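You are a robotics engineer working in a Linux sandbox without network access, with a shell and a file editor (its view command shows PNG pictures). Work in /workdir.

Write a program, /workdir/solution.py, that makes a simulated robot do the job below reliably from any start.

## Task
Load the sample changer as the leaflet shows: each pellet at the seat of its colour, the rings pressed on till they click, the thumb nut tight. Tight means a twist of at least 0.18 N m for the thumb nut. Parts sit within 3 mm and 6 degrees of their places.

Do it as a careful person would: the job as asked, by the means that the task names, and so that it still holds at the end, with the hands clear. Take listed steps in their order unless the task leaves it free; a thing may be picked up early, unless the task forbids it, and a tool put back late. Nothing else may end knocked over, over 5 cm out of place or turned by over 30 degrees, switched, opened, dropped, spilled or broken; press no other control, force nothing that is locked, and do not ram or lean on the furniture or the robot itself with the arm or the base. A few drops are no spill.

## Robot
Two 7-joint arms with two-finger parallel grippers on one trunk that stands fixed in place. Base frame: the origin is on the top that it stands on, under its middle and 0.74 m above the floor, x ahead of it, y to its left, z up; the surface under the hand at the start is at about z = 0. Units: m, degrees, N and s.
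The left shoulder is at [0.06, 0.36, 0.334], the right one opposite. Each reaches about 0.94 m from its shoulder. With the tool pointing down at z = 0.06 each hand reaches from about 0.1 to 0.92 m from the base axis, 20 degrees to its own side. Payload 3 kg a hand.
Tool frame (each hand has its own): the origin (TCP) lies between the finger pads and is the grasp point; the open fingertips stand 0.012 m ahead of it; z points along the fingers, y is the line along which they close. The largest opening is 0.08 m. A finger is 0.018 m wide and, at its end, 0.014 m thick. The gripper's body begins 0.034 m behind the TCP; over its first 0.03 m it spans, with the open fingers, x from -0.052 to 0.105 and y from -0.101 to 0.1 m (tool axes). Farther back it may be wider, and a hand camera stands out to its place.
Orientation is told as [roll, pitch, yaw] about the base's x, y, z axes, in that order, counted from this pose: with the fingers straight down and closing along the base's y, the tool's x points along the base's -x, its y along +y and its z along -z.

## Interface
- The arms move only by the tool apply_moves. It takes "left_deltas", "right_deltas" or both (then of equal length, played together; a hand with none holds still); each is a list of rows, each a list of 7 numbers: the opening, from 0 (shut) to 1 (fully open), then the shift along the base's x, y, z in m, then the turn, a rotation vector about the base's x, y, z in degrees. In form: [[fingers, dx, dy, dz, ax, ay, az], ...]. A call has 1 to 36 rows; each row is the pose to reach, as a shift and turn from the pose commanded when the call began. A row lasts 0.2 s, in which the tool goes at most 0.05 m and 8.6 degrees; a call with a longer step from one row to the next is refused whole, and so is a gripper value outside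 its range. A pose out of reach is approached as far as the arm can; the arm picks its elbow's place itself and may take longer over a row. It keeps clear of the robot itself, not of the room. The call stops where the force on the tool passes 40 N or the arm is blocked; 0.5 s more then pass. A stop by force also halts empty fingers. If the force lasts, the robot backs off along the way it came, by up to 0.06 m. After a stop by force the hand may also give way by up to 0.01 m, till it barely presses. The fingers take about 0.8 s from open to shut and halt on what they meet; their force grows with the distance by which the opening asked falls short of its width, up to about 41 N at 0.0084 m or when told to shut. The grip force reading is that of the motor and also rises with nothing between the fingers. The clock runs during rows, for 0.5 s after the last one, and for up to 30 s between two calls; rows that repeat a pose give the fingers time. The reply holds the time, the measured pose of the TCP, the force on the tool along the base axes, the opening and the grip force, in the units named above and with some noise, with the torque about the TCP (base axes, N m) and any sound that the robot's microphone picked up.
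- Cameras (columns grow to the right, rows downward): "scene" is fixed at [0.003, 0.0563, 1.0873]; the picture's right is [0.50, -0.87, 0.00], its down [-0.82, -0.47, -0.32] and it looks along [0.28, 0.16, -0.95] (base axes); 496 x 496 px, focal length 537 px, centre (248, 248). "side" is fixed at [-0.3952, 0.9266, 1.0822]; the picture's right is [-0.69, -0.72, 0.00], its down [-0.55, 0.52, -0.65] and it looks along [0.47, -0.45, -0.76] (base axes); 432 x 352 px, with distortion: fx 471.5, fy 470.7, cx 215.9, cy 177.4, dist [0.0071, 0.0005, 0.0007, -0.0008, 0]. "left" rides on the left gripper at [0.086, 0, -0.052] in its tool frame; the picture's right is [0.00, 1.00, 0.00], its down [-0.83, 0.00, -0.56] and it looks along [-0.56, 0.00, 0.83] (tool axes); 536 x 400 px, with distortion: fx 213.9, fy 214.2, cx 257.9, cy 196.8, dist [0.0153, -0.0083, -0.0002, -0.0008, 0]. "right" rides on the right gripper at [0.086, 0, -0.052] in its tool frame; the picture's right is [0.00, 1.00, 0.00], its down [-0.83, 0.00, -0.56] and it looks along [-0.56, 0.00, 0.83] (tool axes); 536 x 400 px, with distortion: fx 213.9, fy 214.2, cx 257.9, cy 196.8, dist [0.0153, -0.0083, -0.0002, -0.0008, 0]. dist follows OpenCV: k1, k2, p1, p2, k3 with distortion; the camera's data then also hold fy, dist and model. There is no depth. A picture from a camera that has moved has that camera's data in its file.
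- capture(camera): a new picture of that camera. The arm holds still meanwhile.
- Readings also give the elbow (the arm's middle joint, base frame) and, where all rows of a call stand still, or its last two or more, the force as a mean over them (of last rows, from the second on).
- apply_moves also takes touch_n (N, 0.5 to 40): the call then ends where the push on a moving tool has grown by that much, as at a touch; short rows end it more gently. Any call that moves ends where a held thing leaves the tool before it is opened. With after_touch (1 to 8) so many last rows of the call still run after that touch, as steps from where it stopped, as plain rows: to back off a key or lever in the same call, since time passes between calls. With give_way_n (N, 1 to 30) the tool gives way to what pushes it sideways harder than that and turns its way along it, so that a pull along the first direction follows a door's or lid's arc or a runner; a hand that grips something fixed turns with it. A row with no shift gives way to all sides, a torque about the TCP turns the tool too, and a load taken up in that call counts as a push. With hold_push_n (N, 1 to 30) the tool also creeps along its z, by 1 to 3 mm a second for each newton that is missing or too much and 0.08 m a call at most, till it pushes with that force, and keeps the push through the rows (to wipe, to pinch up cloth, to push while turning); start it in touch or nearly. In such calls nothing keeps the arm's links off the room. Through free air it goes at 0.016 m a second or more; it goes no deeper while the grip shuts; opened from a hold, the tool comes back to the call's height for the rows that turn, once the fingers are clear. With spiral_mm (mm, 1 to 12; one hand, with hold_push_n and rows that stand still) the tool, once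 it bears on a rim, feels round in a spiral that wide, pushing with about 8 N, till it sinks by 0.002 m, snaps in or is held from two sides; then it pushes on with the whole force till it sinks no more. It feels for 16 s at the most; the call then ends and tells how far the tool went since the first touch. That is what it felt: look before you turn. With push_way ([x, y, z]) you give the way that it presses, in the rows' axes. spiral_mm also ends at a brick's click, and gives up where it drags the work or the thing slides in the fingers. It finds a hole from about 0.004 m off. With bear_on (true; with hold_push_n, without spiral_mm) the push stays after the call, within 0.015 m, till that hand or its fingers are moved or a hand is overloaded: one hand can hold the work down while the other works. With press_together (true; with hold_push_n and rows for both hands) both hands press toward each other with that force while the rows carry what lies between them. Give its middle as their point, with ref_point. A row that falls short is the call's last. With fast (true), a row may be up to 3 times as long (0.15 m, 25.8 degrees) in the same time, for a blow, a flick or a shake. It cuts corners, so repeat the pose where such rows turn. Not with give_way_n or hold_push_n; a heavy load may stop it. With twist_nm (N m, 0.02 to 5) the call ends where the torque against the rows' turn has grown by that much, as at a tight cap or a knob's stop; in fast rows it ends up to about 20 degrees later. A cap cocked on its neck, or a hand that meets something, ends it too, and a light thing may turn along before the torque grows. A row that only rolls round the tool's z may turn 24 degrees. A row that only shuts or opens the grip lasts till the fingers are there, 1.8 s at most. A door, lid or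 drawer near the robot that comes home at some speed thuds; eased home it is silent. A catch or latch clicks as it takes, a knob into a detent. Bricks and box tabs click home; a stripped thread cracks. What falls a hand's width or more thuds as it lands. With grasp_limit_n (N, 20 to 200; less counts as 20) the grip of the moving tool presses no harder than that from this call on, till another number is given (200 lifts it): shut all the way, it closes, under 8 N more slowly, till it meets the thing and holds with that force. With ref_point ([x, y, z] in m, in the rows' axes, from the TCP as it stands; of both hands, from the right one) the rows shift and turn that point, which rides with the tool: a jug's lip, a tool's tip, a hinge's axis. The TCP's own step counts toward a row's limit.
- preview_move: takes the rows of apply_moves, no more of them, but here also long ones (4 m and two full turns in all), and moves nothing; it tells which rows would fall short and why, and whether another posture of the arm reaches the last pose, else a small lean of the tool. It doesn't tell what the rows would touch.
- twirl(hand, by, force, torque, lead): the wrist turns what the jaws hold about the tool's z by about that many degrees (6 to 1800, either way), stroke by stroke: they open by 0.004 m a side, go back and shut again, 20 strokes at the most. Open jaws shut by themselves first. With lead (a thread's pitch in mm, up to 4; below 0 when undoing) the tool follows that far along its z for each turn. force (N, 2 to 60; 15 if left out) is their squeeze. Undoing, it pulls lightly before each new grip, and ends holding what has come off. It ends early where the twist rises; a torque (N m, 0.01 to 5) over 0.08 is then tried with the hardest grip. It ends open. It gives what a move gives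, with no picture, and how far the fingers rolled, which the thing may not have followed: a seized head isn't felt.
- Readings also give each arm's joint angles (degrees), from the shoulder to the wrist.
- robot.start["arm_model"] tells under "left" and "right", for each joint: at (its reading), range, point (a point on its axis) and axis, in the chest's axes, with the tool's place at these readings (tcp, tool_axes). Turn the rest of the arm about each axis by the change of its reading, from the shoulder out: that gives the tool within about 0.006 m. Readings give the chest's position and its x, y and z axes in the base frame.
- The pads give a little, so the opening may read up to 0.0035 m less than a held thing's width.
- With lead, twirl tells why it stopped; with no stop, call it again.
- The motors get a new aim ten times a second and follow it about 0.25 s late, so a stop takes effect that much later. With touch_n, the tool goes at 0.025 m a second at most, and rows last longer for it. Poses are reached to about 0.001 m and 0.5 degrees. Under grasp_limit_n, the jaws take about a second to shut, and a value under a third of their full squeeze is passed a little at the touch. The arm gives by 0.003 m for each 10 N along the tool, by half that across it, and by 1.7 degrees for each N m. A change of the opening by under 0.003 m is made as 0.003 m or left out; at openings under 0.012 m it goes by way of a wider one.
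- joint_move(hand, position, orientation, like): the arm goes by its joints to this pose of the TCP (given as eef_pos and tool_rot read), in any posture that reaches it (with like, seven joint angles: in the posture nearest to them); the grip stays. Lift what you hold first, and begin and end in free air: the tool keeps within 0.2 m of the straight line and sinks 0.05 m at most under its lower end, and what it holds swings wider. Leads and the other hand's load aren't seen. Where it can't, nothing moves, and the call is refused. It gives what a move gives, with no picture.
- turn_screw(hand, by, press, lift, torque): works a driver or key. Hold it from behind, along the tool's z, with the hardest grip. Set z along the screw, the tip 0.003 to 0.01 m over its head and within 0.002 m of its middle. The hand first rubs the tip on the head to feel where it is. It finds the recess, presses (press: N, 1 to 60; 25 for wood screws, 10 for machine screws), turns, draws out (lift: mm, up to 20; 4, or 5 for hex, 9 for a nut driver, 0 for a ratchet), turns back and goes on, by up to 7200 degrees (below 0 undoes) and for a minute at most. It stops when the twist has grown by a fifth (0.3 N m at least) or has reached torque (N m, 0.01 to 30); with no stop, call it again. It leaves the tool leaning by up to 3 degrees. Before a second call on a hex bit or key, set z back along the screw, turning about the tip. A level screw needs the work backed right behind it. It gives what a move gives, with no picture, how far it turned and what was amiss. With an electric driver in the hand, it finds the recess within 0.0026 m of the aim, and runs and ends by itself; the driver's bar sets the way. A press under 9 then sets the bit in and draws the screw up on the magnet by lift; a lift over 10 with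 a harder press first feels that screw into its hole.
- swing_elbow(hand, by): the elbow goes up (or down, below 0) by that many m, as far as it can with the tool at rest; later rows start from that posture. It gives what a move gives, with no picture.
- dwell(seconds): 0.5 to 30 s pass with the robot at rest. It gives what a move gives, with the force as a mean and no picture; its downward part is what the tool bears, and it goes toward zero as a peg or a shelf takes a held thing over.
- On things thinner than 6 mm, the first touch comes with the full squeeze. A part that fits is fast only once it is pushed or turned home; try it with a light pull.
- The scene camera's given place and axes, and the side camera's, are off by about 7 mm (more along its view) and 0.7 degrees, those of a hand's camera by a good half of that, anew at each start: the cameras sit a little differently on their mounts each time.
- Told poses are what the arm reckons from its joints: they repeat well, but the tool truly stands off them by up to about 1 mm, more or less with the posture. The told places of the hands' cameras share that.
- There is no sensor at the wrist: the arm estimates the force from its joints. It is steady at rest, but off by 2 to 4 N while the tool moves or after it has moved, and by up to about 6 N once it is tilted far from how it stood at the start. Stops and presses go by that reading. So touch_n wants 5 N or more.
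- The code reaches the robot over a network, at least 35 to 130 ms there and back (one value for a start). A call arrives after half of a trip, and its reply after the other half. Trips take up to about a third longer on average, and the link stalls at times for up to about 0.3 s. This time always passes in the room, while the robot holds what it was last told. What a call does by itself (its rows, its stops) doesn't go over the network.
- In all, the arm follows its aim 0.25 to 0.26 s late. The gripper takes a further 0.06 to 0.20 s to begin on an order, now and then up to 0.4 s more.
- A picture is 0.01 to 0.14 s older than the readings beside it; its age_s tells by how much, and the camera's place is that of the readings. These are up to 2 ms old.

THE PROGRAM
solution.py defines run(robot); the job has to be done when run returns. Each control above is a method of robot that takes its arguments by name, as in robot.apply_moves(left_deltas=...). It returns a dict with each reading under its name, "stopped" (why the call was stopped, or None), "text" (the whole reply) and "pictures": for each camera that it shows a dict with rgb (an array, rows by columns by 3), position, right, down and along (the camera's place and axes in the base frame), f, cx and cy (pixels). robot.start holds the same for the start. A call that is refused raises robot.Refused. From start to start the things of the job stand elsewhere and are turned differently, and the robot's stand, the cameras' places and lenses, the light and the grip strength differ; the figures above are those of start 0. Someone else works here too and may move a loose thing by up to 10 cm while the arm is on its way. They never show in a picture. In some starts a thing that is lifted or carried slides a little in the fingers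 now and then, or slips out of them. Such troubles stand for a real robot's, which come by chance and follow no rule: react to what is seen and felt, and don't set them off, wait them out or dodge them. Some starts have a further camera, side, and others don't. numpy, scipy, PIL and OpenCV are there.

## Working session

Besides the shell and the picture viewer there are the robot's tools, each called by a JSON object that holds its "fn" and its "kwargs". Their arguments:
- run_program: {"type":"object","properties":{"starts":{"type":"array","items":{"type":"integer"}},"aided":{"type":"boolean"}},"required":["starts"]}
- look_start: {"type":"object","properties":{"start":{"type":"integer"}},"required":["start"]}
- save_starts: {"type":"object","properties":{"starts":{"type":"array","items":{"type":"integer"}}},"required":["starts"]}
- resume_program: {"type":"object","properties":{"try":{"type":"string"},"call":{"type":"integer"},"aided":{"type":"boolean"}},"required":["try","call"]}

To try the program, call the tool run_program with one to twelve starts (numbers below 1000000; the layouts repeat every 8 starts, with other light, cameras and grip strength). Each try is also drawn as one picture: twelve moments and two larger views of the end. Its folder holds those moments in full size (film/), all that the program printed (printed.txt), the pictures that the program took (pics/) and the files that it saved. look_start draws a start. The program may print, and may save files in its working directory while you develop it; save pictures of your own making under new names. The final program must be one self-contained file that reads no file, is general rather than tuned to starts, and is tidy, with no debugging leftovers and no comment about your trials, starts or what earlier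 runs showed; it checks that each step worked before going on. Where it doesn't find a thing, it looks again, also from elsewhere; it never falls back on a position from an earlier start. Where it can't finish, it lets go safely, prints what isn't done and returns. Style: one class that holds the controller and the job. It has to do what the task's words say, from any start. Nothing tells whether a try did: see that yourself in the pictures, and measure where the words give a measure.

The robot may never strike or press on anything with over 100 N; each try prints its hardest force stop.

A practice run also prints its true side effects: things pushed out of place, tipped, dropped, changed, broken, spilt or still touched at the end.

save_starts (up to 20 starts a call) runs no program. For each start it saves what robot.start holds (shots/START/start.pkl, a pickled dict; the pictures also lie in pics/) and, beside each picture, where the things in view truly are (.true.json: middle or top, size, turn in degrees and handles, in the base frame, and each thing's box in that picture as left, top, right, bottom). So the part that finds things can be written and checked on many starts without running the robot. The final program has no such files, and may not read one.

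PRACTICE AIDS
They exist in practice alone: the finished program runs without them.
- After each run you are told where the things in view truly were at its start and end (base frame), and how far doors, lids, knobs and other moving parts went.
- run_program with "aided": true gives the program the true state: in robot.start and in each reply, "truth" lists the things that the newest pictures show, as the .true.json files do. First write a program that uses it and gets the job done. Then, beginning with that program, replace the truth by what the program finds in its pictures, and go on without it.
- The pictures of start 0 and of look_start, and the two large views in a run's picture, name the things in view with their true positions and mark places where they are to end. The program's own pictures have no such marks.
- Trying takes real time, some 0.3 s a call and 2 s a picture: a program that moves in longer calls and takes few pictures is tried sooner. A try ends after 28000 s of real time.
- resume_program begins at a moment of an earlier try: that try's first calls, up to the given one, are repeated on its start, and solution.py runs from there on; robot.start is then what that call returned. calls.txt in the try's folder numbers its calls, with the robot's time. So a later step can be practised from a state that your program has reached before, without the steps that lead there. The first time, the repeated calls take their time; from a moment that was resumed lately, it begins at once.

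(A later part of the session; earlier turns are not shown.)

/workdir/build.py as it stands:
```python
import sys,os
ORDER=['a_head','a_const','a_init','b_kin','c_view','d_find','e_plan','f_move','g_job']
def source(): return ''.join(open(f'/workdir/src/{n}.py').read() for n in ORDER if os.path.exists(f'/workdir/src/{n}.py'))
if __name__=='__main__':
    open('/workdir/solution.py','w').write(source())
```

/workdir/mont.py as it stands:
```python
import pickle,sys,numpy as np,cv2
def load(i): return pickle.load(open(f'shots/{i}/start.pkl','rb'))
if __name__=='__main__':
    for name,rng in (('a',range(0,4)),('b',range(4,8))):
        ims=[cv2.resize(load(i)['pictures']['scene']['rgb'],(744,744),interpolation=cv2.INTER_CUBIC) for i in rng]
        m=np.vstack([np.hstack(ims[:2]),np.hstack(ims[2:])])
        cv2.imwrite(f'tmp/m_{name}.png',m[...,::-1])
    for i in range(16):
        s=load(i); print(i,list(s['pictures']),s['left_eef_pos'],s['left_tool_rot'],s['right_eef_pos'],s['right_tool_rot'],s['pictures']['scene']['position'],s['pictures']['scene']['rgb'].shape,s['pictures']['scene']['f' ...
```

```bash
cd /workdir && cat src/d_find.py
```

```text
    # ---------------------------------------------------------------- fitting outlines

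    def nearest_edges(self, view, pixels, normals, reach, rising=False):
        """The strongest edge within reach of each pixel along its normal, and its contrast.

        With rising, only steps from a deep colour to a pale one count.
        """
        offsets = np.arange(-reach - 1.5, reach + 1.6, 0.5)
        profile = self.sample(view.smooth, pixels[:, None] + normals[:, None] * offsets[:, None])
        if rising:
            profile = profile.min(2)
            steps = profile[:, 4:] - profile[:, :-4]
        else:
            steps = np.linalg.norm(profile[:, 4:] - profile[:, :-4], axis=2) / np.sqrt(3)
        offsets, rows = offsets[2:-2], np.arange(len(pixels))
        peaks = (steps[:, 1:-1] >= steps[:, 2:]) & (steps[:, 1:-1] > steps[:, :-2])
        best = 1 + (peaks * steps[:, 1:-1] * np.exp(-0.7 * (offsets[1:-1] / reach) ** 2)).argmax(1)
        before, peak, after = steps[rows, best - 1], steps[rows, best], steps[rows, best + 1]
        shift = offsets[best] + 0.25 * ((before - after) / np.minimum(before - 2 * peak + after, -1e-6)).clip(-1, 1)
        found = pixels + normals * shift[:, None]
        floor = 3 + 0.04 * profile.reshape(len(pixels), -1).mean(1)
        contrast = np.where(peaks[rows, best - 1] & (self.sample(view.clear, found) > 0.99), peak, 0)
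        return found, (contrast / floor - 1).clip(0, 1)

    def fit(self, views, outline, image_of, guess, spread, reaches, rising=False):
        """Fits a model's parameters to the edges in some views.

        outline(view, parameters) gives the model's edge points and their directions in its own frame,
        image_of(view, parameters, points) their pixels; spread is how far each parameter may be off.
        Returns the parameters, the share of the unhidden outline that lies on edges, and their errors.
        """
        guess, spread = np.array(guess, float), np.array(spread, float)
        best = guess
        for reach in reaches:
            matches, seen = [], 0
            for view in views:
                points, directions = outline(view, best)
                pixels = image_of(view, best, points)
                along = image_of(view, best, points + 1e-3 * directions) - pixels
                normals = along[:, ::-1] * [-1, 1] / (np.linalg.norm(along, axis=1)[:, None] + 1e-9)
                found, weights = self.nearest_edges(view, pixels, normals, reach, rising)
                seen += (self.sample(view.clear, pixels) > 0.99).sum()
                use = weights > 0
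                matches.append((view, points[use], found[use], normals[use], weights[use]))
            weights = np.concatenate([match[4] for match in matches])

            def misses(parameters):
                return np.concatenate([((image_of(view, parameters, points) - found) * normals).sum(1)
                                       for view, points, found, normals, _ in matches])

            scale = max(0.35, reach / 4)
            for _ in range(4):
                miss = misses(best)
                slopes = np.stack([(misses(best + step) - miss) * 1e3 for step in np.diag(spread) * 1e-3], 1)
                trust = weights / (1 + (miss / scale) ** 2) / (9 * scale ** 2)
                normal = slopes.T @ (slopes * trust[:, None]) + np.eye(len(best))
                best = best - spread * np.linalg.solve(normal, slopes.T @ (trust * miss) + (best - guess) / spread)
        support = (weights * (abs(misses(best)) < 0.8)).sum() / max(seen, 20)
        return best, support, spread * np.sqrt(np.diag(np.linalg.inv(normal)))

    @staticmethod
    def circle(radius, z, count=48):
        """Points of a level circle about the origin, and their anticlockwise directions."""
        angles = np.linspace(0, 2 * np.pi, count, endpoint=False)
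        out = np.c_[np.cos(angles), np.sin(angles), np.zeros(count)]
        return out * radius + z * UP, np.cross(UP, out)

    @staticmethod
    def screened(eye, points, columns):
        """Whether upright cylinders (x, y, radius, top) stand between an eye and the points."""
        columns = np.reshape(columns, (-1, 4))
        sight = eye - points
        rise = (columns[:, 3] - points[:, 2:]) / np.maximum(sight[:, 2:], 1e-6)
        offsets = columns[:, :2] - points[:, None, :2]
        nearest = np.einsum("nck,nk->nc", offsets, sight[:, :2]) / ((sight[:, :2] ** 2).sum(1)[:, None] + 1e-9)
        gaps = offsets - np.minimum(nearest.clip(0), rise)[..., None] * sight[:, None, :2]
        return ((rise > 0) & (np.linalg.norm(gaps, axis=2) < columns[:, 2])).any(1)

    @staticmethod
    def hue_and_chroma(rgb):
        rgb = np.asarray(rgb, np.float32)
        hsv = cv2.cvtColor(rgb.reshape(-1, 1, 3), cv2.COLOR_RGB2HSV).reshape(rgb.shape)
        return hsv[..., 0], hsv[..., 1] * hsv[..., 2] / (hsv[..., 2] + 10)

    @staticmethod
    def hue_gaps(hue):
        return abs((np.asarray(hue)[..., None] - list(HUES.values()) + 180) % 360 - 180)

    # ---------------------------------------------------------------- the changer

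    def seat_centres(self, pose=(0, 0, 0)):
        angles = pose[2] + np.arange(5) * 2 * np.pi / 5
        return np.c_[pose[0] + SEAT_CIRCLE * np.cos(angles), pose[1] + SEAT_CIRCLE * np.sin(angles), np.zeros(5)]

    def changer_columns(self, pose=(0, 0, 0)):
        """The stud and what the changer holds so far, as upright cylinders (x, y, radius, top)."""
        columns = [[pose[0], pose[1], 0.004, STUD_TOP]]
        for site, centre in zip(self.sites, [*self.seat_centres(pose), pose]):
            columns += [[centre[0], centre[1], SHAPES[kind].radius, SHAPES[kind].rest + SHAPES[kind].height]
                        for kind in site]
        return np.array(columns)

    def changer_outline(self, view, pose):
        """The borders of the coloured seats that show, each running with the colour on its left."""
        eye = (view.pos - [pose[0], pose[1], 0]) @ self.turn("z", pose[2])
        points, directions = [], []
        for site, centre in zip(self.sites, self.seat_centres()):
            for radius, outward in [(SEAT_OUTER, 1)] + ([] if site else [(SEAT_INNER, -1)]):
                rim, along = self.circle(radius, 0)
                wall_shows = outward * ((eye - centre - rim) * rim).sum(1) > 0
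                points.append(centre + rim + np.outer(np.where(wall_shows, PLATE_TOP, SEAT_TOP), UP))
                directions.append(outward * along)
        points, directions = np.vstack(points), np.vstack(directions)
        shows = ~self.screened(eye, points, self.changer_columns() + [0, 0, 0.0015, 0])
        return points[shows], directions[shows]

    def image_of_changer(self, view, pose, points):
        return self.image_on_table(view, pose, points + pose[3] * UP)

    def fit_changer(self, view, pose, rough=False):
        """The changer's x, y, angle and apparent lift in one view, and the share of its outline that fits."""
        spread, reaches = ((0.005, 0.005, 0.05, 0.005), (5, 3, 2, 1.5)) if rough else (
            (0.002, 0.002, 0.02, 0.001), (3, 2, 1.5))
        pose, support, errors = self.fit([view], self.changer_outline, self.image_of_changer, pose, spread, reaches,
                                         rising=True)
        return pose, support * (errors[:2].max() < 0.4 * spread[0])

    def spot_changer(self, view, near=(0.3, 0), half=0.6):
        """Searches a view for five coloured rings round a middle; gives pose, support and colours, or None."""
        step = 0.002
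        points = self.grid(near, half, step, SEAT_TOP - 0.002)
        pixels = self.project(view, points)
        usable = (self.sample(view.clear, pixels) > 0.99) & (self.grain(view, points) < 0.0045)
        usable &= self.on_table(points) & ~self.behind_leaflet(view, points)
        chroma = self.hue_and_chroma(self.sample(view.smooth, pixels))[1]
        radii = np.linalg.norm(self.grid((0, 0), 0.032, step, 0), axis=2)
        band, around = (abs(radii - 0.023) < 0.0025), (abs(radii - 0.03) < 0.002)
        rings = cv2.filter2D(chroma, -1, (band / band.sum() - around / around.sum()).astype(np.float32))
        rings = maximum_filter(rings.clip(0, 0.25) * usable, 2)
        found = []
        for angle in np.radians(np.arange(0, 72, 3.0)):
            shifts = np.round(self.seat_centres((0, 0, angle))[:, :2] / step).astype(int)
            score = sum(np.roll(rings, (-dy, -dx), (0, 1)) for dx, dy in shifts)
            _, top, _, (col, row) = cv2.minMaxLoc(score)
            found.append((top, *points[row, col, :2], angle, 0.0))
        score, *pose = max(found)
        if score < 0.35:
            return None
        pose, support = self.fit_changer(view, pose, rough=True)
        rims = self.seat_centres()[:, None] + self.circle(0.023, SEAT_TOP)[0]
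        pixels = self.image_of_changer(view, pose, rims)
        hue, chroma = self.hue_and_chroma(self.sample(view.smooth, pixels))
        weights = (chroma - 0.2).clip(0) * (self.sample(view.clear, pixels) > 0.99)
        votes = ((self.hue_gaps(hue) < 22) * weights[..., None]).mean(1)
        _, order = linear_sum_assignment(votes, maximize=True)
        if support < 0.4 or (votes[np.arange(5), order] > 0.03).sum() < 4:
            return None
        return Bag(pose=pose, support=support, colours=[list(HUES)[i] for i in order])

    def calibrate(self, arm, views, pose):
        """Fits the hand camera's place on its mount together with the changer's pose; gives pose and support."""
        def image_of(view, parameters, points):
            self.pose_camera(view, parameters[4:])
            return self.image_of_changer(view, parameters, points)

        both = np.r_[pose[:3], 0, arm.calibration]
        spread = np.r_[0.01, 0.01, 0.1, 1e-4, [0.005] * 3, [0.01] * 3]
        anchors = []
        for view in views:
            seen = self.spot_changer(view, pose, 0.12)
            if seen is not None:
                seen.pose[2] = pose[2] + (seen.pose[2] - pose[2] + np.pi / 5) % (2 * np.pi / 5) - np.pi / 5
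                anchors.append((view, self.image_of_changer(view, seen.pose, self.seat_centres() + SEAT_TOP * UP)))
        if len(anchors) < 3:
            return pose, 0.0
        first = least_squares(lambda change: np.concatenate(
            [(image_of(view, both + change * spread, self.seat_centres() + SEAT_TOP * UP) - pixels).ravel()
             for view, pixels in anchors] + [change]), np.zeros(10), loss="soft_l1").x
        both, support, _ = self.fit([view for view, _ in anchors], self.changer_outline, image_of,
                                    both + first * spread, spread, (2.5, 2, 1.5), rising=True)
        if support > 0.5:
            arm.calibration = both[4:]
        for view in views:
            self.pose_camera(view, arm.calibration)
        return both[:4], support

    # ---------------------------------------------------------------- loose parts

    def part_outline(self, kind, eye):
        """The edges of a part that show from an eye, both counted from the middle of its foot."""
        shape = SHAPES[kind]
        distance = np.hypot(eye[0], eye[1]) + 1e-9
        points, directions = [], []
        for radius, z, side in shape.rims:
            rim, along = self.circle(radius, z, 20 + int(radius * 1500))
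            facing = (rim[:, :2] @ eye[:2] - radius ** 2) / radius
            shows = (side * facing > 0) | (side == 0)
            points.append(rim[shows])
            directions.append(along[shows])
        if distance > 1.5 * shape.radius:
            heights = np.arange(0.002, shape.wall - 0.001, 0.003)
            for side in (1, -1):
                angle = np.arctan2(eye[1], eye[0]) + side * np.arccos(shape.radius / distance)
                points.append(np.outer(heights, UP) + shape.radius * np.array([np.cos(angle), np.sin(angle), 0]))
                directions.append(np.tile(UP, (len(heights), 1)))
        return np.vstack(points), np.vstack(directions)

    def agreement(self, view, points, directions):
        """How well the picture's edges run along outlines (last axis but one), from -1 to 1."""
        pixels = self.project(view, points)
        along = self.project(view, points + 1e-3 * directions) - pixels
        along = along[..., 0] + 1j * along[..., 1]
        clear = self.sample(view.clear, pixels)
        match = -(self.sample(view.flow, pixels) * np.conj(along / (abs(along) + 1e-9)) ** 2).real
        return (match * clear).sum(-1) / np.maximum(clear.sum(-1), 0.7 * clear.shape[-1])

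    def in_sight(self, view, points, grain=0.0045):
        """Whether a view shows points near the table's top well enough to find parts there."""
        flat = points.reshape(-1, 3)
        good = (self.sample(view.clear, self.project(view, flat)) > 0.99) & (self.grain(view, flat) < grain)
        good &= self.on_table(flat) & ~self.behind_leaflet(view, flat)
        if self.changer is not None:
            pose = self.changer.pose
            columns = np.vstack([[pose[0], pose[1], PLATE_RADIUS, SEAT_TOP], self.changer_columns(pose)])
            good[good] = ~self.screened(view.pos, flat[good], columns)
        return good.reshape(points.shape[:-1])

    def round_spots(self, view):
        """Places at the parts' height round which the edges run in circles."""
        step, level = 0.0016, 0.018
        shown = self.cells[self.in_sight(view, self.cells)]
        if not len(shown):
            return []
        low, high = shown.min(0) - 0.04, shown.max(0) + 0.04
        x, y = np.meshgrid(np.arange(low[0], high[0], step), np.arange(low[1], high[1], step))
        points = np.stack([x, y, np.full_like(x, level)], -1)
        pixels = self.project(view, points)
        floor = EDGE_FLOOR * step / self.grain(view, points).clip(0.7 * step, 2 * step)
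        field = self.edge_field(self.sample(view.smooth, pixels), floor) * self.sample(view.clear, pixels)
        patch = self.grid((0, 0), 0.0256, step, 0) @ [1, 1j, 0]
        score = 0
        for radius in (0.0115, 0.014, 0.017, 0.0205):
            band = np.exp(-((abs(patch) - radius) / 0.0015) ** 2)
            kernel = band / band.sum() * np.exp(2j * np.angle(patch))
            score = np.maximum(score, cv2.filter2D(field.real, -1, kernel.real)
                               + cv2.filter2D(field.imag, -1, kernel.imag))
        peaks = (score == maximum_filter(score, 9)) & (score > 0.27)
        spots = points[peaks][np.argsort(-score[peaks])]
        return spots[self.in_sight(view, spots)][:60]

    def colour_round(self, view, centre, radius):
        """The colours along a level circle, where the view shows it."""
        pixels = self.project(view, centre + self.circle(radius, 0, 24)[0])
        clear = self.sample(view.clear, pixels) > 0.5
        return self.sample(view.smooth, pixels[clear] if clear.any() else pixels)

    def colour_of(self, view, kind, foot):
        """The name of the colour that a part at this place has, or None if it can't be of that kind."""
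        shape = SHAPES[kind]
        face = self.colour_round(view, foot + shape.height * UP, shape.face)
        hue, chroma = self.hue_and_chroma(np.median(face, 0))
        if kind == "pellet":
            name = list(HUES)[self.hue_gaps(hue).argmin()]
            return name if self.hue_gaps(hue).min() < 28 and chroma > (0.38 if name == "blue" else 0.2) else None
        top = np.median(face.mean(1))
        middle = np.median(self.colour_round(view, foot + shape.height * UP, 0.001).mean(1))
        ground = np.percentile(self.colour_round(view, foot + 0.004 * UP, shape.radius + 0.011).mean(1), 65)
        if kind in ("ring", "nut"):
            return "black" if top < 0.7 * ground and chroma < 0.3 else None
        bored = middle < 0.88 * top
        return "grey" if top > 0.5 * ground and chroma < 0.24 and bored == (kind != "cup") else None

    def match_part(self, view, kind, foot, reach=3):
        """The best match for a kind of part within a few pixels of a place, or None."""
        grain = float(self.grain(view, foot))
        step = np.clip(grain, 0.0007, 0.0015)
        shifts = self.grid((0, 0), reach * step, step, 0).reshape(-1, 1, 3)
        points, directions = self.part_outline(kind, view.pos - foot)
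        scores = self.agreement(view, foot + shifts + points, directions)
        foot = foot + shifts[scores.argmax(), 0]
        colour = self.colour_of(view, kind, foot) if scores.max() > 0.8 * SHAPES[kind].least else None
        if colour is None:
            return None
        return Bag(kind=kind, colour=colour, foot=foot, score=scores.max() - SHAPES[kind].least, missed=0,
                   error=grain + self.camera_error(view))

    def camera_error(self, view):
        if view.name not in HANDS:
            return 0.018
        return 0.001 if self.arms[view.name].calibrated else 0.008

    def detect(self, view):
        """The loose parts that a view shows standing on the table or the card."""
        options = []
        for spot in self.round_spots(view):
            hue, chroma = self.hue_and_chroma(np.median(self.colour_round(view, spot - 0.012 * UP, 0.024), 0))
            on_card = not (chroma > 0.14 and abs(hue - HUES["blue"]) < 25)
            for kind, shape in SHAPES.items():
                base = CARD_TOP if kind == "pellet" and on_card else 0.0
                for level in (shape.height, min(shape.height, 0.018) - 0.005):
                    point = view.pos + (spot - view.pos) * (view.pos[2] - base - level) / (view.pos[2] - spot[2])
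                    options.append(self.match_part(view, kind, point - level * UP))
        parts = []
        for part in sorted((part for part in options if part and part.score > 0),
                           key=lambda part: -part.score - SHAPES[part.kind].least):
            if not any(self.overlap(part, other) for other in parts):
                parts.append(part)
        return parts

    @staticmethod
    def overlap(part, other):
        apart = np.linalg.norm(part.foot[:2] - other.foot[:2])
        return apart < SHAPES[part.kind].radius + SHAPES[other.kind].radius - 0.003

    def take_stock(self, view):
        """Brings the list of loose parts up to date with a view."""
        seen = self.detect(view)
        self.seen = np.where(self.in_sight(view, self.cells), np.minimum(self.seen, self.grain(view, self.cells)),
                             self.seen)
        costs = np.array([[(np.linalg.norm(old.foot[:2] - new.foot[:2]) + 0.012 * (old.kind != new.kind))
                           / (0.022 + old.error + new.error) for new in seen] for old in self.parts])
        costs = costs.reshape(len(self.parts), len(seen))
        pairs = {i: j for i, j in zip(*linear_sum_assignment(costs.clip(0, 1))) if costs[i, j] < 1}
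        for i, old in enumerate(self.parts):
            if i in pairs:
                new = seen[pairs[i]]
                moved = np.linalg.norm(old.foot[:2] - new.foot[:2]) > 2 * (old.error + new.error)
                if new.error < 1.2 * old.error or moved:
                    vars(old).update(vars(new))
            elif self.in_sight(view, old.foot + self.circle(0.025 + old.error, 0.012, 10)[0], 0.0028).all():
                old.missed += 1
        self.parts = [part for part in self.parts if part.missed < 2]
        self.parts += [new for j, new in enumerate(seen) if j not in pairs.values()
                       and not any(self.overlap(new, old) and old.error < new.error for old in self.parts)]

    def fit_part(self, views, kind, foot, spread=(0.002, 0.002, 0.0007)):
        """The middle of an upright part's foot by its edges, and the share of its outline that fits."""
        foot, support, _ = self.fit(views, lambda view, foot: self.part_outline(kind, view.pos - foot),
                                    lambda view, foot, points: self.project(view, foot + points),
                                    foot, spread, (3, 2, 1.5))
        return foot, support

    def held_points(self, grip, points):
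        """A held part's points as seen from the TCP, in axes that are level while the tool points down.

        A grip is the middle of the part's foot in those axes, and its lean about the jaws' line.
        """
        grip = np.asarray(grip)
        return points @ np.swapaxes(self.turn("y", grip[..., 3]), -1, -2) + grip[..., None, :3]

    def measure_grip(self, view, held):
        """How a part sits between the fingers, and the share of its outline that fits."""
        view = Bag(**vars(view) | {"clear": view.past_fingers})
        level = view.tool_rot @ TOOL_DOWN

        def outline(_, grip):
            eye = ((view.pos - view.tool_pos) @ level - grip[:3]) @ self.turn("y", grip[3])
            return self.part_outline(held.kind, eye)

        def image_of(_, grip, points):
            return self.project(view, view.tool_pos + self.held_points(grip, points) @ level.T)

        points, directions = outline(view, held.grip)
        grips = []
        for lean in np.radians([0, -4, 4, -8, 8, -12, 12, -17, 17, -23, 23]):
            for x, z, _ in self.grid((0, 0), 0.01, 0.001, 0).reshape(-1, 3):
                grips.append([*(self.turn("y", lean) @ held.grip[:3] + [x, 0, z]), held.grip[3] + lean])
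        grips = np.array(grips)
        placed = self.held_points(grips, points) @ level.T
        ahead = self.held_points(grips, points + directions) @ level.T
        scores = self.agreement(view, view.tool_pos + placed, ahead - placed)
        scores -= np.linalg.norm((grips - held.grip) * [6, 6, 6, 0.2], axis=1)
        grip, support, _ = self.fit([view], outline, image_of, grips[scores.argmax()],
                                    (0.0015, 0.0007, 0.0015, 0.03), (2.5, 2, 1.5))
        return grip, support
```

```bash
cd /workdir && cat src/e_plan.py && cat lib.py t_plan.py
```

```text
    # ---------------------------------------------------------------- free room

    def other(self, arm):
        return self.arms[HANDS[arm.name == HANDS[0]]]

    def load_balls(self, held, sheet=True):
        """Balls that fill a held part, in the tool frame."""
        shape = SHAPES[held.kind]
        size = min(shape.radius, shape.height / 2 + 0.003)
        centres = [self.circle(shape.radius - 0.85 * size, z, 8)[0]
                   for z in np.linspace(0.6 * size, shape.height - 0.6 * size, 1 + round(shape.height / 0.015))]
        if held.kind == "cover" and sheet:
            centres += [self.circle(radius, 0.004, round(radius * 330))[0] for radius in (0.038, 0.06, 0.079)]
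        centres = self.held_points(held.grip, np.vstack(centres)) @ TOOL_DOWN
        return np.c_[centres, np.full(len(centres), size)]

    def body(self, arm, q, width, held=None):
        """Centres and radii of the balls round an arm with its fingers and its load."""
        centres, radii = self.balls(arm, q)
        pos, rot = self.tool_pose(arm, q)
        more = np.vstack([self.finger_balls(width)] + ([self.load_balls(held)] if held else []))
        ends = pos[:, None] + more[:, :3] @ rot.transpose(0, 2, 1)
        return np.concatenate([centres, ends], 1), np.r_[radii, more[:, 3]]

    def columns(self, without=None):
        """All that stands on the table, but for the leaflet, as upright cylinders (x, y, radius, top)."""
        columns = [[0, 0, 9, 0]]
        for part in self.parts:
            if part is not without:
                shape, (x, y, z) = SHAPES[part.kind], part.foot
                columns.append([x, y, shape.radius + min(part.error, 0.004), z + shape.height])
                if part.kind == "cover":
                    columns.append([x, y, COVER_RADIUS, z + 0.004])
        if self.changer is not None:
            x, y = self.changer.pose[:2]
            top = SHAPES["cover"].rest + 0.004 if "cover" in self.sites[5] else SEAT_TOP
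            columns += [[x, y, PLATE_RADIUS, top], *self.changer_columns(self.changer.pose)]
        return np.array(columns)

    @staticmethod
    def ball_gap(centres, radii, others, sizes):
        """Per posture, the least gap between its balls and some fixed ones."""
        gaps = (cdist(centres.reshape(-1, 3), others) - sizes).min(1).reshape(centres.shape[:2])
        return (gaps - radii).min(1)

    def arm_gap(self, arm, centres, radii):
        """Per posture of the other arm's balls, the room to spare toward this arm as it stands."""
        own, sizes = self.body(arm, arm.q[None], arm.width, arm.held)
        return self.ball_gap(centres, radii, own[0], sizes) - ARM_MARGIN

    def gaps(self, arm, q, width, held=None, without=None, working=False):
        """Per posture, the room to spare toward the robot and the room, and the gap to the job's things.

        While working, the other arm counts as out of the way and the fingertips may skim what is below them.
        """
        centres, radii = self.body(arm, q, width, held)
        other, hand = self.other(arm), len(ARM_BALLS)
        fixed = np.vstack([STAND_BALLS, other.foot, arm.foot[arm.foot[:, 2] < 0.15]])
        spare = [self.ball_gap(centres[:, 10:], radii[10:], fixed[:, :3], fixed[:, 3]) - BODY_MARGIN]
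        if not working:
            spare.append(self.arm_gap(other, centres, radii))
        between = np.linalg.norm(centres[:, WRIST_BALL:, None] - centres[:, None, :11], axis=3)
        spare.append((between - radii[WRIST_BALL:, None] - radii[:11]).min((1, 2)) - BODY_MARGIN)
        local = (centres - self.table.centre) @ self.table.axes
        bottoms = centres[..., 2] - radii
        spare.append((TABLE_SIZE[0] / 2 - local[..., 0] - radii).min(1) - WALL_MARGIN)
        overhang = (abs(local[..., :2]) - np.array(TABLE_SIZE) / 2).max(2)
        spare.append(np.maximum(0.16 - overhang, bottoms - 0.28).min(1))
        spare.append(bottoms[:, 10:hand].min(1) - 0.05)
        wide, deep, high = LEAFLET_SIZE
        if self.leaflet is None:
            beyond = np.maximum(bottoms - high - 0.01, -0.1 - local[..., 0] - radii)
            spare.append(beyond[:, 10:].min(1) - LEAFLET_MARGIN)
        else:
            x, y, z = np.moveaxis((centres - self.leaflet.foot) @ self.leaflet.axes, 2, 0)
            slope = np.max([(z * deep - x * high) / np.hypot(deep, high), z - high, x - deep - 0.04], 0)
            side = abs(y) - wide / 2
            outside = np.hypot(slope.clip(0), side.clip(0)) + np.maximum(slope, side).clip(None, 0)
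            spare.append((outside - radii).min(1) - LEAFLET_MARGIN)
        columns, fingers = self.columns(without), hand + len(HAND_BALLS)
        centres[:, fingers:fingers + 2 * len(FINGER_BALLS), 2] += 0.007 * working
        ends = centres[:, 18:].reshape(-1, 3)
        side, above = cdist(ends[:, :2], columns[:, :2]) - columns[:, 2], ends[:, 2:] - columns[:, 3]
        outside = (np.hypot(side.clip(0), above.clip(0)) + np.maximum(side, above).clip(None, 0)).min(1)
        return np.min(spare, 0), (outside.reshape(len(q), len(radii) - 18) - radii[18:]).min(1)

    # ---------------------------------------------------------------- planning

    def strain(self, arm, q):
        """How awkward postures are: near a joint's stop, near a singular pose, or with the elbow swung far."""
        weakest = np.linalg.svd(self.jacobian(q) * np.repeat([1, 0.3], 3)[:, None], compute_uv=False)[:, -1]
        return (3 * (1 - self.leeway(arm, q) / 0.3).clip(0) ** 2 + 4 * (1 - weakest / 0.09).clip(0) ** 2
                + 0.4 * abs(q[:, 4]) + 0.2 * abs(q[:, 2]))

    def approaches(self, arm, foot, grip, width, rise, held=None, without=None):
        """Postures from which the hand can come straight down by rise till a gripped part stands at foot.

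        Gives the postures above and below, and what each costs, the cheapest first.
        """
        lean = -grip[3]
        if abs(lean) < 0.05:
            top = self.rolled(arm, self.postures(arm, foot + (rise - grip[2]) * UP, TOOL_DOWN))
        else:
            tools = [self.attitude(yaw, lean) for yaw in np.radians(np.arange(0, 360, 10))]
            top = np.vstack([self.postures(arm, foot + rise * UP - tool @ TOOL_DOWN @ grip[:3], tool, 0.4)
                             for tool in tools])
        return self.descents(arm, top, -rise * UP, width, held, without)

    def descents(self, arm, top, way, width, held=None, without=None):
        """Those of the postures from which a straight way down is free; as approaches."""
        middle = self.follow(arm, top, way / 2, 2)
        bottom = self.follow(arm, middle, way / 2, 2)
        drift = self.tool_pose(arm, bottom)[0] - self.tool_pose(arm, top)[0] - way
        good = (np.minimum(self.leeway(arm, top), self.leeway(arm, bottom)) > 0.035)
        good &= (np.linalg.norm(drift, axis=1) < 0.004) & (abs(bottom - top).max(1) < 0.6)
        spare, gap = np.ones(len(top)), np.ones(len(top))
        for q, load in ((bottom, None), (top, held), (middle, None)):
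            if good.any():
                more = self.gaps(arm, q[good], width, load, without, working=True)
                spare[good], gap[good] = np.minimum(spare[good], more[0]), np.minimum(gap[good], more[1])
                good &= (spare > 0) & (gap > 0.001)
        top, bottom, spare, gap = top[good], bottom[good], spare[good], gap[good]
        cost = self.strain(arm, bottom) + 3 * (1 - spare / 0.05).clip(0) ** 2 + 3 * (1 - gap / 0.008).clip(0) ** 2
        order = np.argsort(cost)
        return Bag(top=top[order], bottom=bottom[order], cost=cost[order])

    @staticmethod
    def distances(first, second):
        return cdist(first * JOINT_WEIGHTS, second * JOINT_WEIGHTS)

    def stations(self, arm):
        """Postures with the tool pointing down, spread over the arm's reach: to pass, to look and to wait."""
        if arm.stations is None:
            found = []
            while len(found) < 600:
                away, angle = self.random.uniform(0.12, 0.72), self.random.uniform(-np.pi, np.pi)
                pos = np.array([away * np.cos(angle), away * np.sin(angle), self.random.uniform(0.09, 0.48)])
                pos[:2] += arm.shoulder[:2]
                if self.on_table(pos) or (away < 0.4 and pos[2] > 0.33):
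                    q = self.postures(arm, pos, TOOL_DOWN)
                    q[:, 6] = self.random.uniform(arm.low[6] + 0.3, arm.high[6] - 0.3, len(q))
                    found += list(q[np.argsort(self.strain(arm, q) + self.random.uniform(0, 2.5, len(q)))[:2]])
            arm.stations = np.array(found)
        return arm.stations

    def route(self, arm, goal, lean_limit):
        """Postures to pass on straight joint moves from where the arm is to a goal, or None."""
        width = max(arm.width, arm.fingers * FULL_OPENING)
        ends = np.array([arm.q, goal])
        spare, gap = self.gaps(arm, ends, width, arm.held)
        leans = np.arccos(-self.tool_pose(arm, ends)[1][:, 2, 2].clip(-1, 1))

        def free(q):
            near = (1 - self.distances(q, ends) / 0.25).clip(0)
            least_spare = 0.012 + (near * (spare - 0.016)).clip(None, 0).min(1)
            least_gap = 0.018 + (near * (gap - 0.022)).clip(None, 0).min(1)
            has_spare, has_gap = self.gaps(arm, q, width, arm.held)
            upright = -self.tool_pose(arm, q)[1][:, 2, 2] > np.cos(leans.max() + lean_limit)
            return (has_spare > least_spare) & (has_gap > least_gap) & upright

        def passable(first, second):
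            count = 2 + int(self.distances(first[None], second[None])[0, 0] / 0.025)
            q = np.linspace(first, second, count + 1)[1:-1]
            return free(q[len(q) % 5 // 2::5]).all() and free(q).all()

        if passable(*ends):
            return [goal]
        line = np.linspace(*ends, 7)
        line = np.vstack([line, np.c_[line[:, :6], np.full(7, arm.q[6])], np.c_[line[:, :6], np.full(7, goal[6])]])
        lifted = [self.follow(arm, line, rise * UP, 6) for rise in (0.025, 0.06, 0.12, 0.22)]
        shaken = line[self.random.integers(0, len(line), 120)] + self.random.normal(0, 0.25, (120, 7))
        nodes = np.vstack(lifted + [self.follow(arm, shaken, 0.08 * UP), self.stations(arm)])
        nodes = nodes[self.leeway(arm, nodes) > 0.04]
        nodes = np.vstack([ends, nodes[free(nodes)]])
        costs = self.distances(nodes, nodes)
        costs = costs + 0.35 * costs ** 2 + 0.1
        checked = {}
        for _ in range(250):
            _, before = dijkstra(costs, indices=0, return_predecessors=True)
            path = [1]
            while path[-1] > 0:
                path.append(before[path[-1]])
            if path[-1] < 0:
                return None
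            path.reverse()
            for i, j in zip(path, path[1:]):
                if (i, j) not in checked:
                    checked[i, j] = passable(nodes[i], nodes[j])
                if not checked[i, j]:
                    costs[i, j] = costs[j, i] = 0
                    for end in (i, j):
                        costs[end] *= 1 + 0.04 * (end > 1)
                    break
            else:
                return self.shortened([nodes[i] for i in path], passable)
        return None

    @staticmethod
    def shortened(path, passable):
        """The postures of a path that can't be skipped, without the first."""
        kept, i = [], 0
        while i < len(path) - 1:
            i = next(j for j in range(len(path) - 1, i, -1) if j == i + 1 or passable(path[i], path[j]))
            kept.append(path[i])
        return kept
import sys;sys.path.insert(0,'/workdir')
import build,pickle,time,json,glob
open('/workdir/tmp/cur.py','w').write(build.source())
exec(compile(build.source(),'/workdir/tmp/cur.py','exec'))
from show import tile,up,lab
from mont import load
from truth import truth
np.set_printoptions(suppress=True,linewidth=200,precision=4)
RUNS=[48,1,2,3,12,29,14,15]
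def job(i):
    return SampleChangerJob(Bag(start=load(i),Refused=RuntimeError))
def start_views(J): return [J.make_view(n,p) for n,p in J.robot.start['pictures'].items()]
def log_views(J,run):
    out=[]
    for l in pickle.load(open(f'/workdir/runs/{run}/log.pkl','rb')):
        J.read(l['state']);v=J.make_view(l['cam'],l['pic']);v.tag=l['tag'];out.append(v)
    return out
def u8(v,mask=True):
    im=v.image.copy()
    if mask: im[...,0]+=60*(1-v.clear)
    return im.clip(0,255).astype(np.uint8)
def line(J,v,im,P,col,sc=1,closed=False):
    P=np.array(P,float)
    uv=J.project(v,P)
    for a,b in zip(uv[:-1],uv[1:]):
        if min(a.min(),b.min())>-50 and abs(a-b).max()<150: cv2.line(im,tuple(int(x) for x in((a+.5)*sc-.5)*16),tuple(int(x) for x in((b+.5)*sc-.5)*16),col,1,cv2.LINE_AA,4)
def poly(P,n=30):
    P=np.array(P,float);return np.vstack([np.linspace(a,b,n) for a,b in zip(P,np.roll(P,-1,0))])
def draw_room(J,v,im):
    T=J.table;a,b=np.array(TABLE_SIZE)/2
    line(J,v,im,poly([T.centre+T.axes@[x,y,0] for x,y in((a,b),(a,-b),(-a,-b),(-a,b))]),(255,0,0))
    if J.leaflet:
        L=J.leaflet;w,d,h=LEAFLET_SIZE
        line(J,v,im,poly([L.foot+L.axes@p for p in([0,w/2,0],[0,-w/2,0],[d,-w/2,h],[d,w/2,h])]),(0,200,0))
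def draw_parts(J,v,im,D,sc=1):
    for p in D:
        P,_=J.part_outline(p.kind,v.pos-p.foot)
        for x in J.project(v,P+p.foot): cv2.circle(im,tuple(int(a) for a in((x+.5)*sc-.5)*16),8,(255,0,0),-1,cv2.LINE_AA,4)
        x=(J.project(v,p.foot+[0,0,.01])*sc).astype(int);cv2.putText(im,'%s %.2f'%(p.kind[:3],p.score),(int(x[0])+10,int(x[1])),0,.4,(255,255,0),1)
from lib import *
import os
GT=pickle.load(open('tmp/gt.pkl','rb'))
def world(i):
    f=f'tmp/w{i}.pkl';J=job(i)
    if not os.path.exists(f):
        V=start_views(J)+log_views(J,f'009_start{i}');J.find_wall(V);J.find_leaflet(V)
        J.changer=[s for s in (J.spot_changer(v) for v in V if v.name in HANDS) if s][0];J.changer.pose[3]=0
        pickle.dump((J.table,J.leaflet,J.changer,J.cells),open(f,'wb'))
    J.table,J.leaflet,J.changer,J.cells=pickle.load(open(f,'rb'));J.seen=np.ones(len(J.cells))
    J.parts=[Bag(kind=k,colour=c or 'x',foot=np.r_[p,CARD_TOP*(k=='pellet')],error=.002,missed=0,score=.2) for k,c,p in GT[i%8]]
    return J
if __name__=='__main__':
  for i in RUNS:
    J=world(i);t=time.time();print('--',i)
    def f(a): return '%.1f'%a.cost[0] if len(a.cost) else '-'
    for kind in('cup','pellet','ring','spacer','cover','nut'):
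        sh=SHAPES[kind];grip=np.array([0,0,-sh.grasp,0]);held=Bag(kind=kind,grip=grip)
        s=kind+' pick '+' '.join('/'.join(f(J.approaches(a,p.foot,grip,2*sh.radius+.014,.055,without=p)) for a in J.arms.values()) for p in J.parts if p.kind==kind)
        C=J.seat_centres(J.changer.pose) if kind in('cup','pellet','ring') else [np.r_[J.changer.pose[:2],0]]
        s+='  place '+' '.join('/'.join(f(J.approaches(a,c+sh.rest*UP,grip,2*sh.radius+.008,.038 if len(C)>1 else STUD_TOP+.03-sh.rest,held)) for a in J.arms.values()) for c in C)
        for k in (range(5) if len(C)>1 else [5]): J.sites[k].append(kind)
        print(s)
    print(round(time.time()-t,1))
```

```bash
cd /workdir && cat dev0.py && cat solution.py | head -50 && cat truth.py mont.py show.py && cat t_plan2.py && ls runs
```

```text
import os, time, pickle
import numpy as np
from scipy.spatial.transform import Rotation as Rot
R0=np.diag([-1.,1.,-1.])
def rmat(rpy): return Rot.from_euler('xyz',rpy,degrees=True).as_matrix()@R0
class C:
    def __init__(s,robot):
        s.r=robot; s.last=robot.start; s.log=[]
        s.p={h:np.array(robot.start[h+'_eef_pos']) for h in('left','right')}
        s.R={h:rmat(robot.start[h+'_tool_rot']) for h in('left','right')}
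        s.g={'left':1.,'right':1.}
    def brief(s,h,o):
        print('  t',o['time'],o[h+'_eef_pos'],o[h+'_tool_rot'],'F',o[h+'_ft_force'],'T',o[h+'_torque'],'w',o[h+'_gripper_width'],o[h+'_grasp_force'],'q',o[h+'_joint angles'],'STOP' if o['stopped'] else '',o['stopped'] or '',
          {k:v for k,v in o.items() if not k.startswith(('left_','right_','chest')) and k not in('text','time','pictures','stopped','truth') and 'allow' not in k})
    def go(s,h,p,rpy,g=None,hold=0,step=0.04,**kw):
        if g is None: g=s.g[h]
        s.g[h]=g
        p=np.array(p,float);R=rmat(rpy)
        d=p-s.p[h]; w=Rot.from_matrix(R@s.R[h].T).as_rotvec(degrees=True)
        n=int(max(1,np.ceil(np.linalg.norm(d)/step),np.ceil(np.linalg.norm(w)/8)))
        rows=[[g,*(d*k/n),*(w*k/n)] for k in range(1,n+1)]
        rows+= [rows[-1]]*hold
        t=time.time()
        o=s.r.apply_moves(**{h+'_deltas':rows},**kw)
        s.p[h]=p;s.R[h]=R;s.last=o
        if o['stopped'] or np.linalg.norm(o[h+'_eef_pos']-p)>0.004:
            s.p[h]=np.array(o[h+'_eef_pos']); s.R[h]=rmat(o[h+'_tool_rot'])
        print('GO',h,p.round(4),rpy,'real',round(time.time()-t,2)); s.brief(h,o)
        return o
    def jm(s,h,p,rpy,**kw):
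        t=time.time()
        try:
            o=s.r.joint_move(hand=h,position=list(p),orientation=list(rpy),**kw)
        except s.r.Refused as e:
            print('JM refused',p,rpy,e); return None
        s.p[h]=np.array(p,float);s.R[h]=rmat(rpy);s.last=o
        print('JM',h,p,rpy,'real',round(time.time()-t,2)); s.brief(h,o)
        return o
    def cap(s,h,tag=''):
        o=s.r.capture(camera=h)
        pic=o['pictures'][h]
        s.log.append(dict(tag=tag,cam=h,pic=pic,state={k:v for k,v in s.last.items() if k not in('pictures','text')}))
        return pic
    def save(s):
        pickle.dump(s.log,open('log.pkl','wb'))
    def look(s,h,t,yaw,pitch,dist,tag='',g=None,back=0.0):
        R=rmat([0,pitch,yaw])
        along=R@np.array([-0.56,0,0.83]); 
        cam=np.array(t)-along*dist+R@np.array([-0.83,0,-0.56])*back
        s.go(h,cam-R@np.array([0.086,0,-0.052]),[0,pitch,yaw],g=g,hold=2)
        return s.cap(h,tag)
import sys; sys.path.insert(0,'/workdir')
from dev0 import *
def run(robot):
    c=C(robot);f=open('out.txt','w')
    def pv(h,P,rpy,tag):
        w=Rot.from_matrix(rmat(rpy)@c.R[h].T).as_rotvec(degrees=True)
        rows=[[0.7,*(np.array(p)-c.p[h]),*w] for p in P]
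        try: o=robot.preview_move(**{h+'_deltas':rows})
        except robot.Refused as e: print(tag,'refused',e,file=f);return
        print(tag,np.round(P[1],3),np.round(P[-1],3),o['text'][:700],file=f)
    c.go('right',[0.35,-0.1,0.3],[0,0,0])
    for z in (0.02,0.12,0.3):
        pv('right',[[0.25,0,0.3]]+[[x,0,z] for x in np.arange(0.25,-0.091,-0.01)],[0,0,0],'x0 z%.2f'%z)
    c.go('right',[0.35,-0.1,0.3],[0,0,170])
    for z in (0.02,0.12,0.3):
        pv('right',[[0.25,0,0.3]]+[[x,0,z] for x in np.arange(0.25,-0.091,-0.01)],[0,0,170],'x170 z%.2f'%z)
    f.close()
import json,glob
def truth(i):
    out={}
    for f in glob.glob(f'shots/{i}/pics/*.true.json'):
        for t in json.load(open(f))['things']:
            out[(t['name'],tuple(t['centre']))]=t
    return sorted(out.values(),key=lambda t:t['name'])
if __name__=='__main__':
    for i in list(range(10)):
        print('---',i)
        d={}
        for t in truth(i): d.setdefault(t['name'],[]).append(t)
        for n,l in d.items():
            print(' ',n,[(t['centre'][0],t['centre'][1],int(t['yaw'])) for t in l], (l[0]['size'],l[0]['foot_top_z']) if i<2 else '', [k for k in l[0] if k not in('name','centre','size','yaw','tilt','foot_top_z','box')] or '')
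import pickle,sys,numpy as np,cv2
def load(i): return pickle.load(open(f'shots/{i}/start.pkl','rb'))
if __name__=='__main__':
    for name,rng in (('a',range(0,4)),('b',range(4,8))):
        ims=[cv2.resize(load(i)['pictures']['scene']['rgb'],(744,744),interpolation=cv2.INTER_CUBIC) for i in rng]
        m=np.vstack([np.hstack(ims[:2]),np.hstack(ims[2:])])
        cv2.imwrite(f'tmp/m_{name}.png',m[...,::-1])
    for i in range(16):
        s=load(i); print(i,list(s['pictures']),s['left_eef_pos'],s['left_tool_rot'],s['right_eef_pos'],s['right_tool_rot'],s['pictures']['scene']['position'],s['pictures']['scene']['rgb'].shape,s['pictures']['scene']['f'],s['pictures']['left']['rgb'].shape,s['pictures']['left']['f'], s['chest position'])
import pickle,sys,cv2,numpy as np
def tile(ims,cols,out):
    h=max(i.shape[0] for i in ims);w=max(i.shape[1] for i in ims)
    ims=[np.pad(i,((0,h-i.shape[0]),(0,w-i.shape[1]),(0,0))) for i in ims]
    while len(ims)%cols: ims.append(np.zeros_like(ims[0]))
    cv2.imwrite(out,np.vstack([np.hstack(ims[i:i+cols]) for i in range(0,len(ims),cols)])[...,::-1])
def up(im,s): return cv2.resize(np.ascontiguousarray(im),None,fx=s,fy=s,interpolation=cv2.INTER_CUBIC)
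def lab(im,t):
    im=im.copy();cv2.putText(im,str(t),(3,14),0,0.5,(255,255,0),1);return im
from t_plan import *
for i in RUNS:
    J=world(i);t=time.time();print('--',i)
    def f(a): return '%.1f'%a.cost[0] if len(a.cost) else '-'
    for p in J.parts:
        sh=SHAPES[p.kind];out=[];best=99
        for lean in (0,15,-15,30,-30,45,-45):
            l=np.radians(lean);grip=np.r_[J.turn('y',l)@[0,0,-sh.grasp-.002*(lean!=0)],l]
            A=[J.approaches(a,p.foot,grip,2*sh.radius+.014,.055,without=p) for a in J.arms.values()]
            out.append('%d:'%lean+'/'.join(map(f,A)));best=min([best]+[a.cost[0] for a in A if len(a.cost)])
            if lean==0 and best<3: break
        if len(out)>1: print(p.kind,p.foot[:2].round(2),*out)
002_start1
003_start0
004_start2
005_start2
006_start2
009_start1
009_start12
009_start14
009_start15
009_start2
009_start29
009_start3
009_start48
010_start0
```

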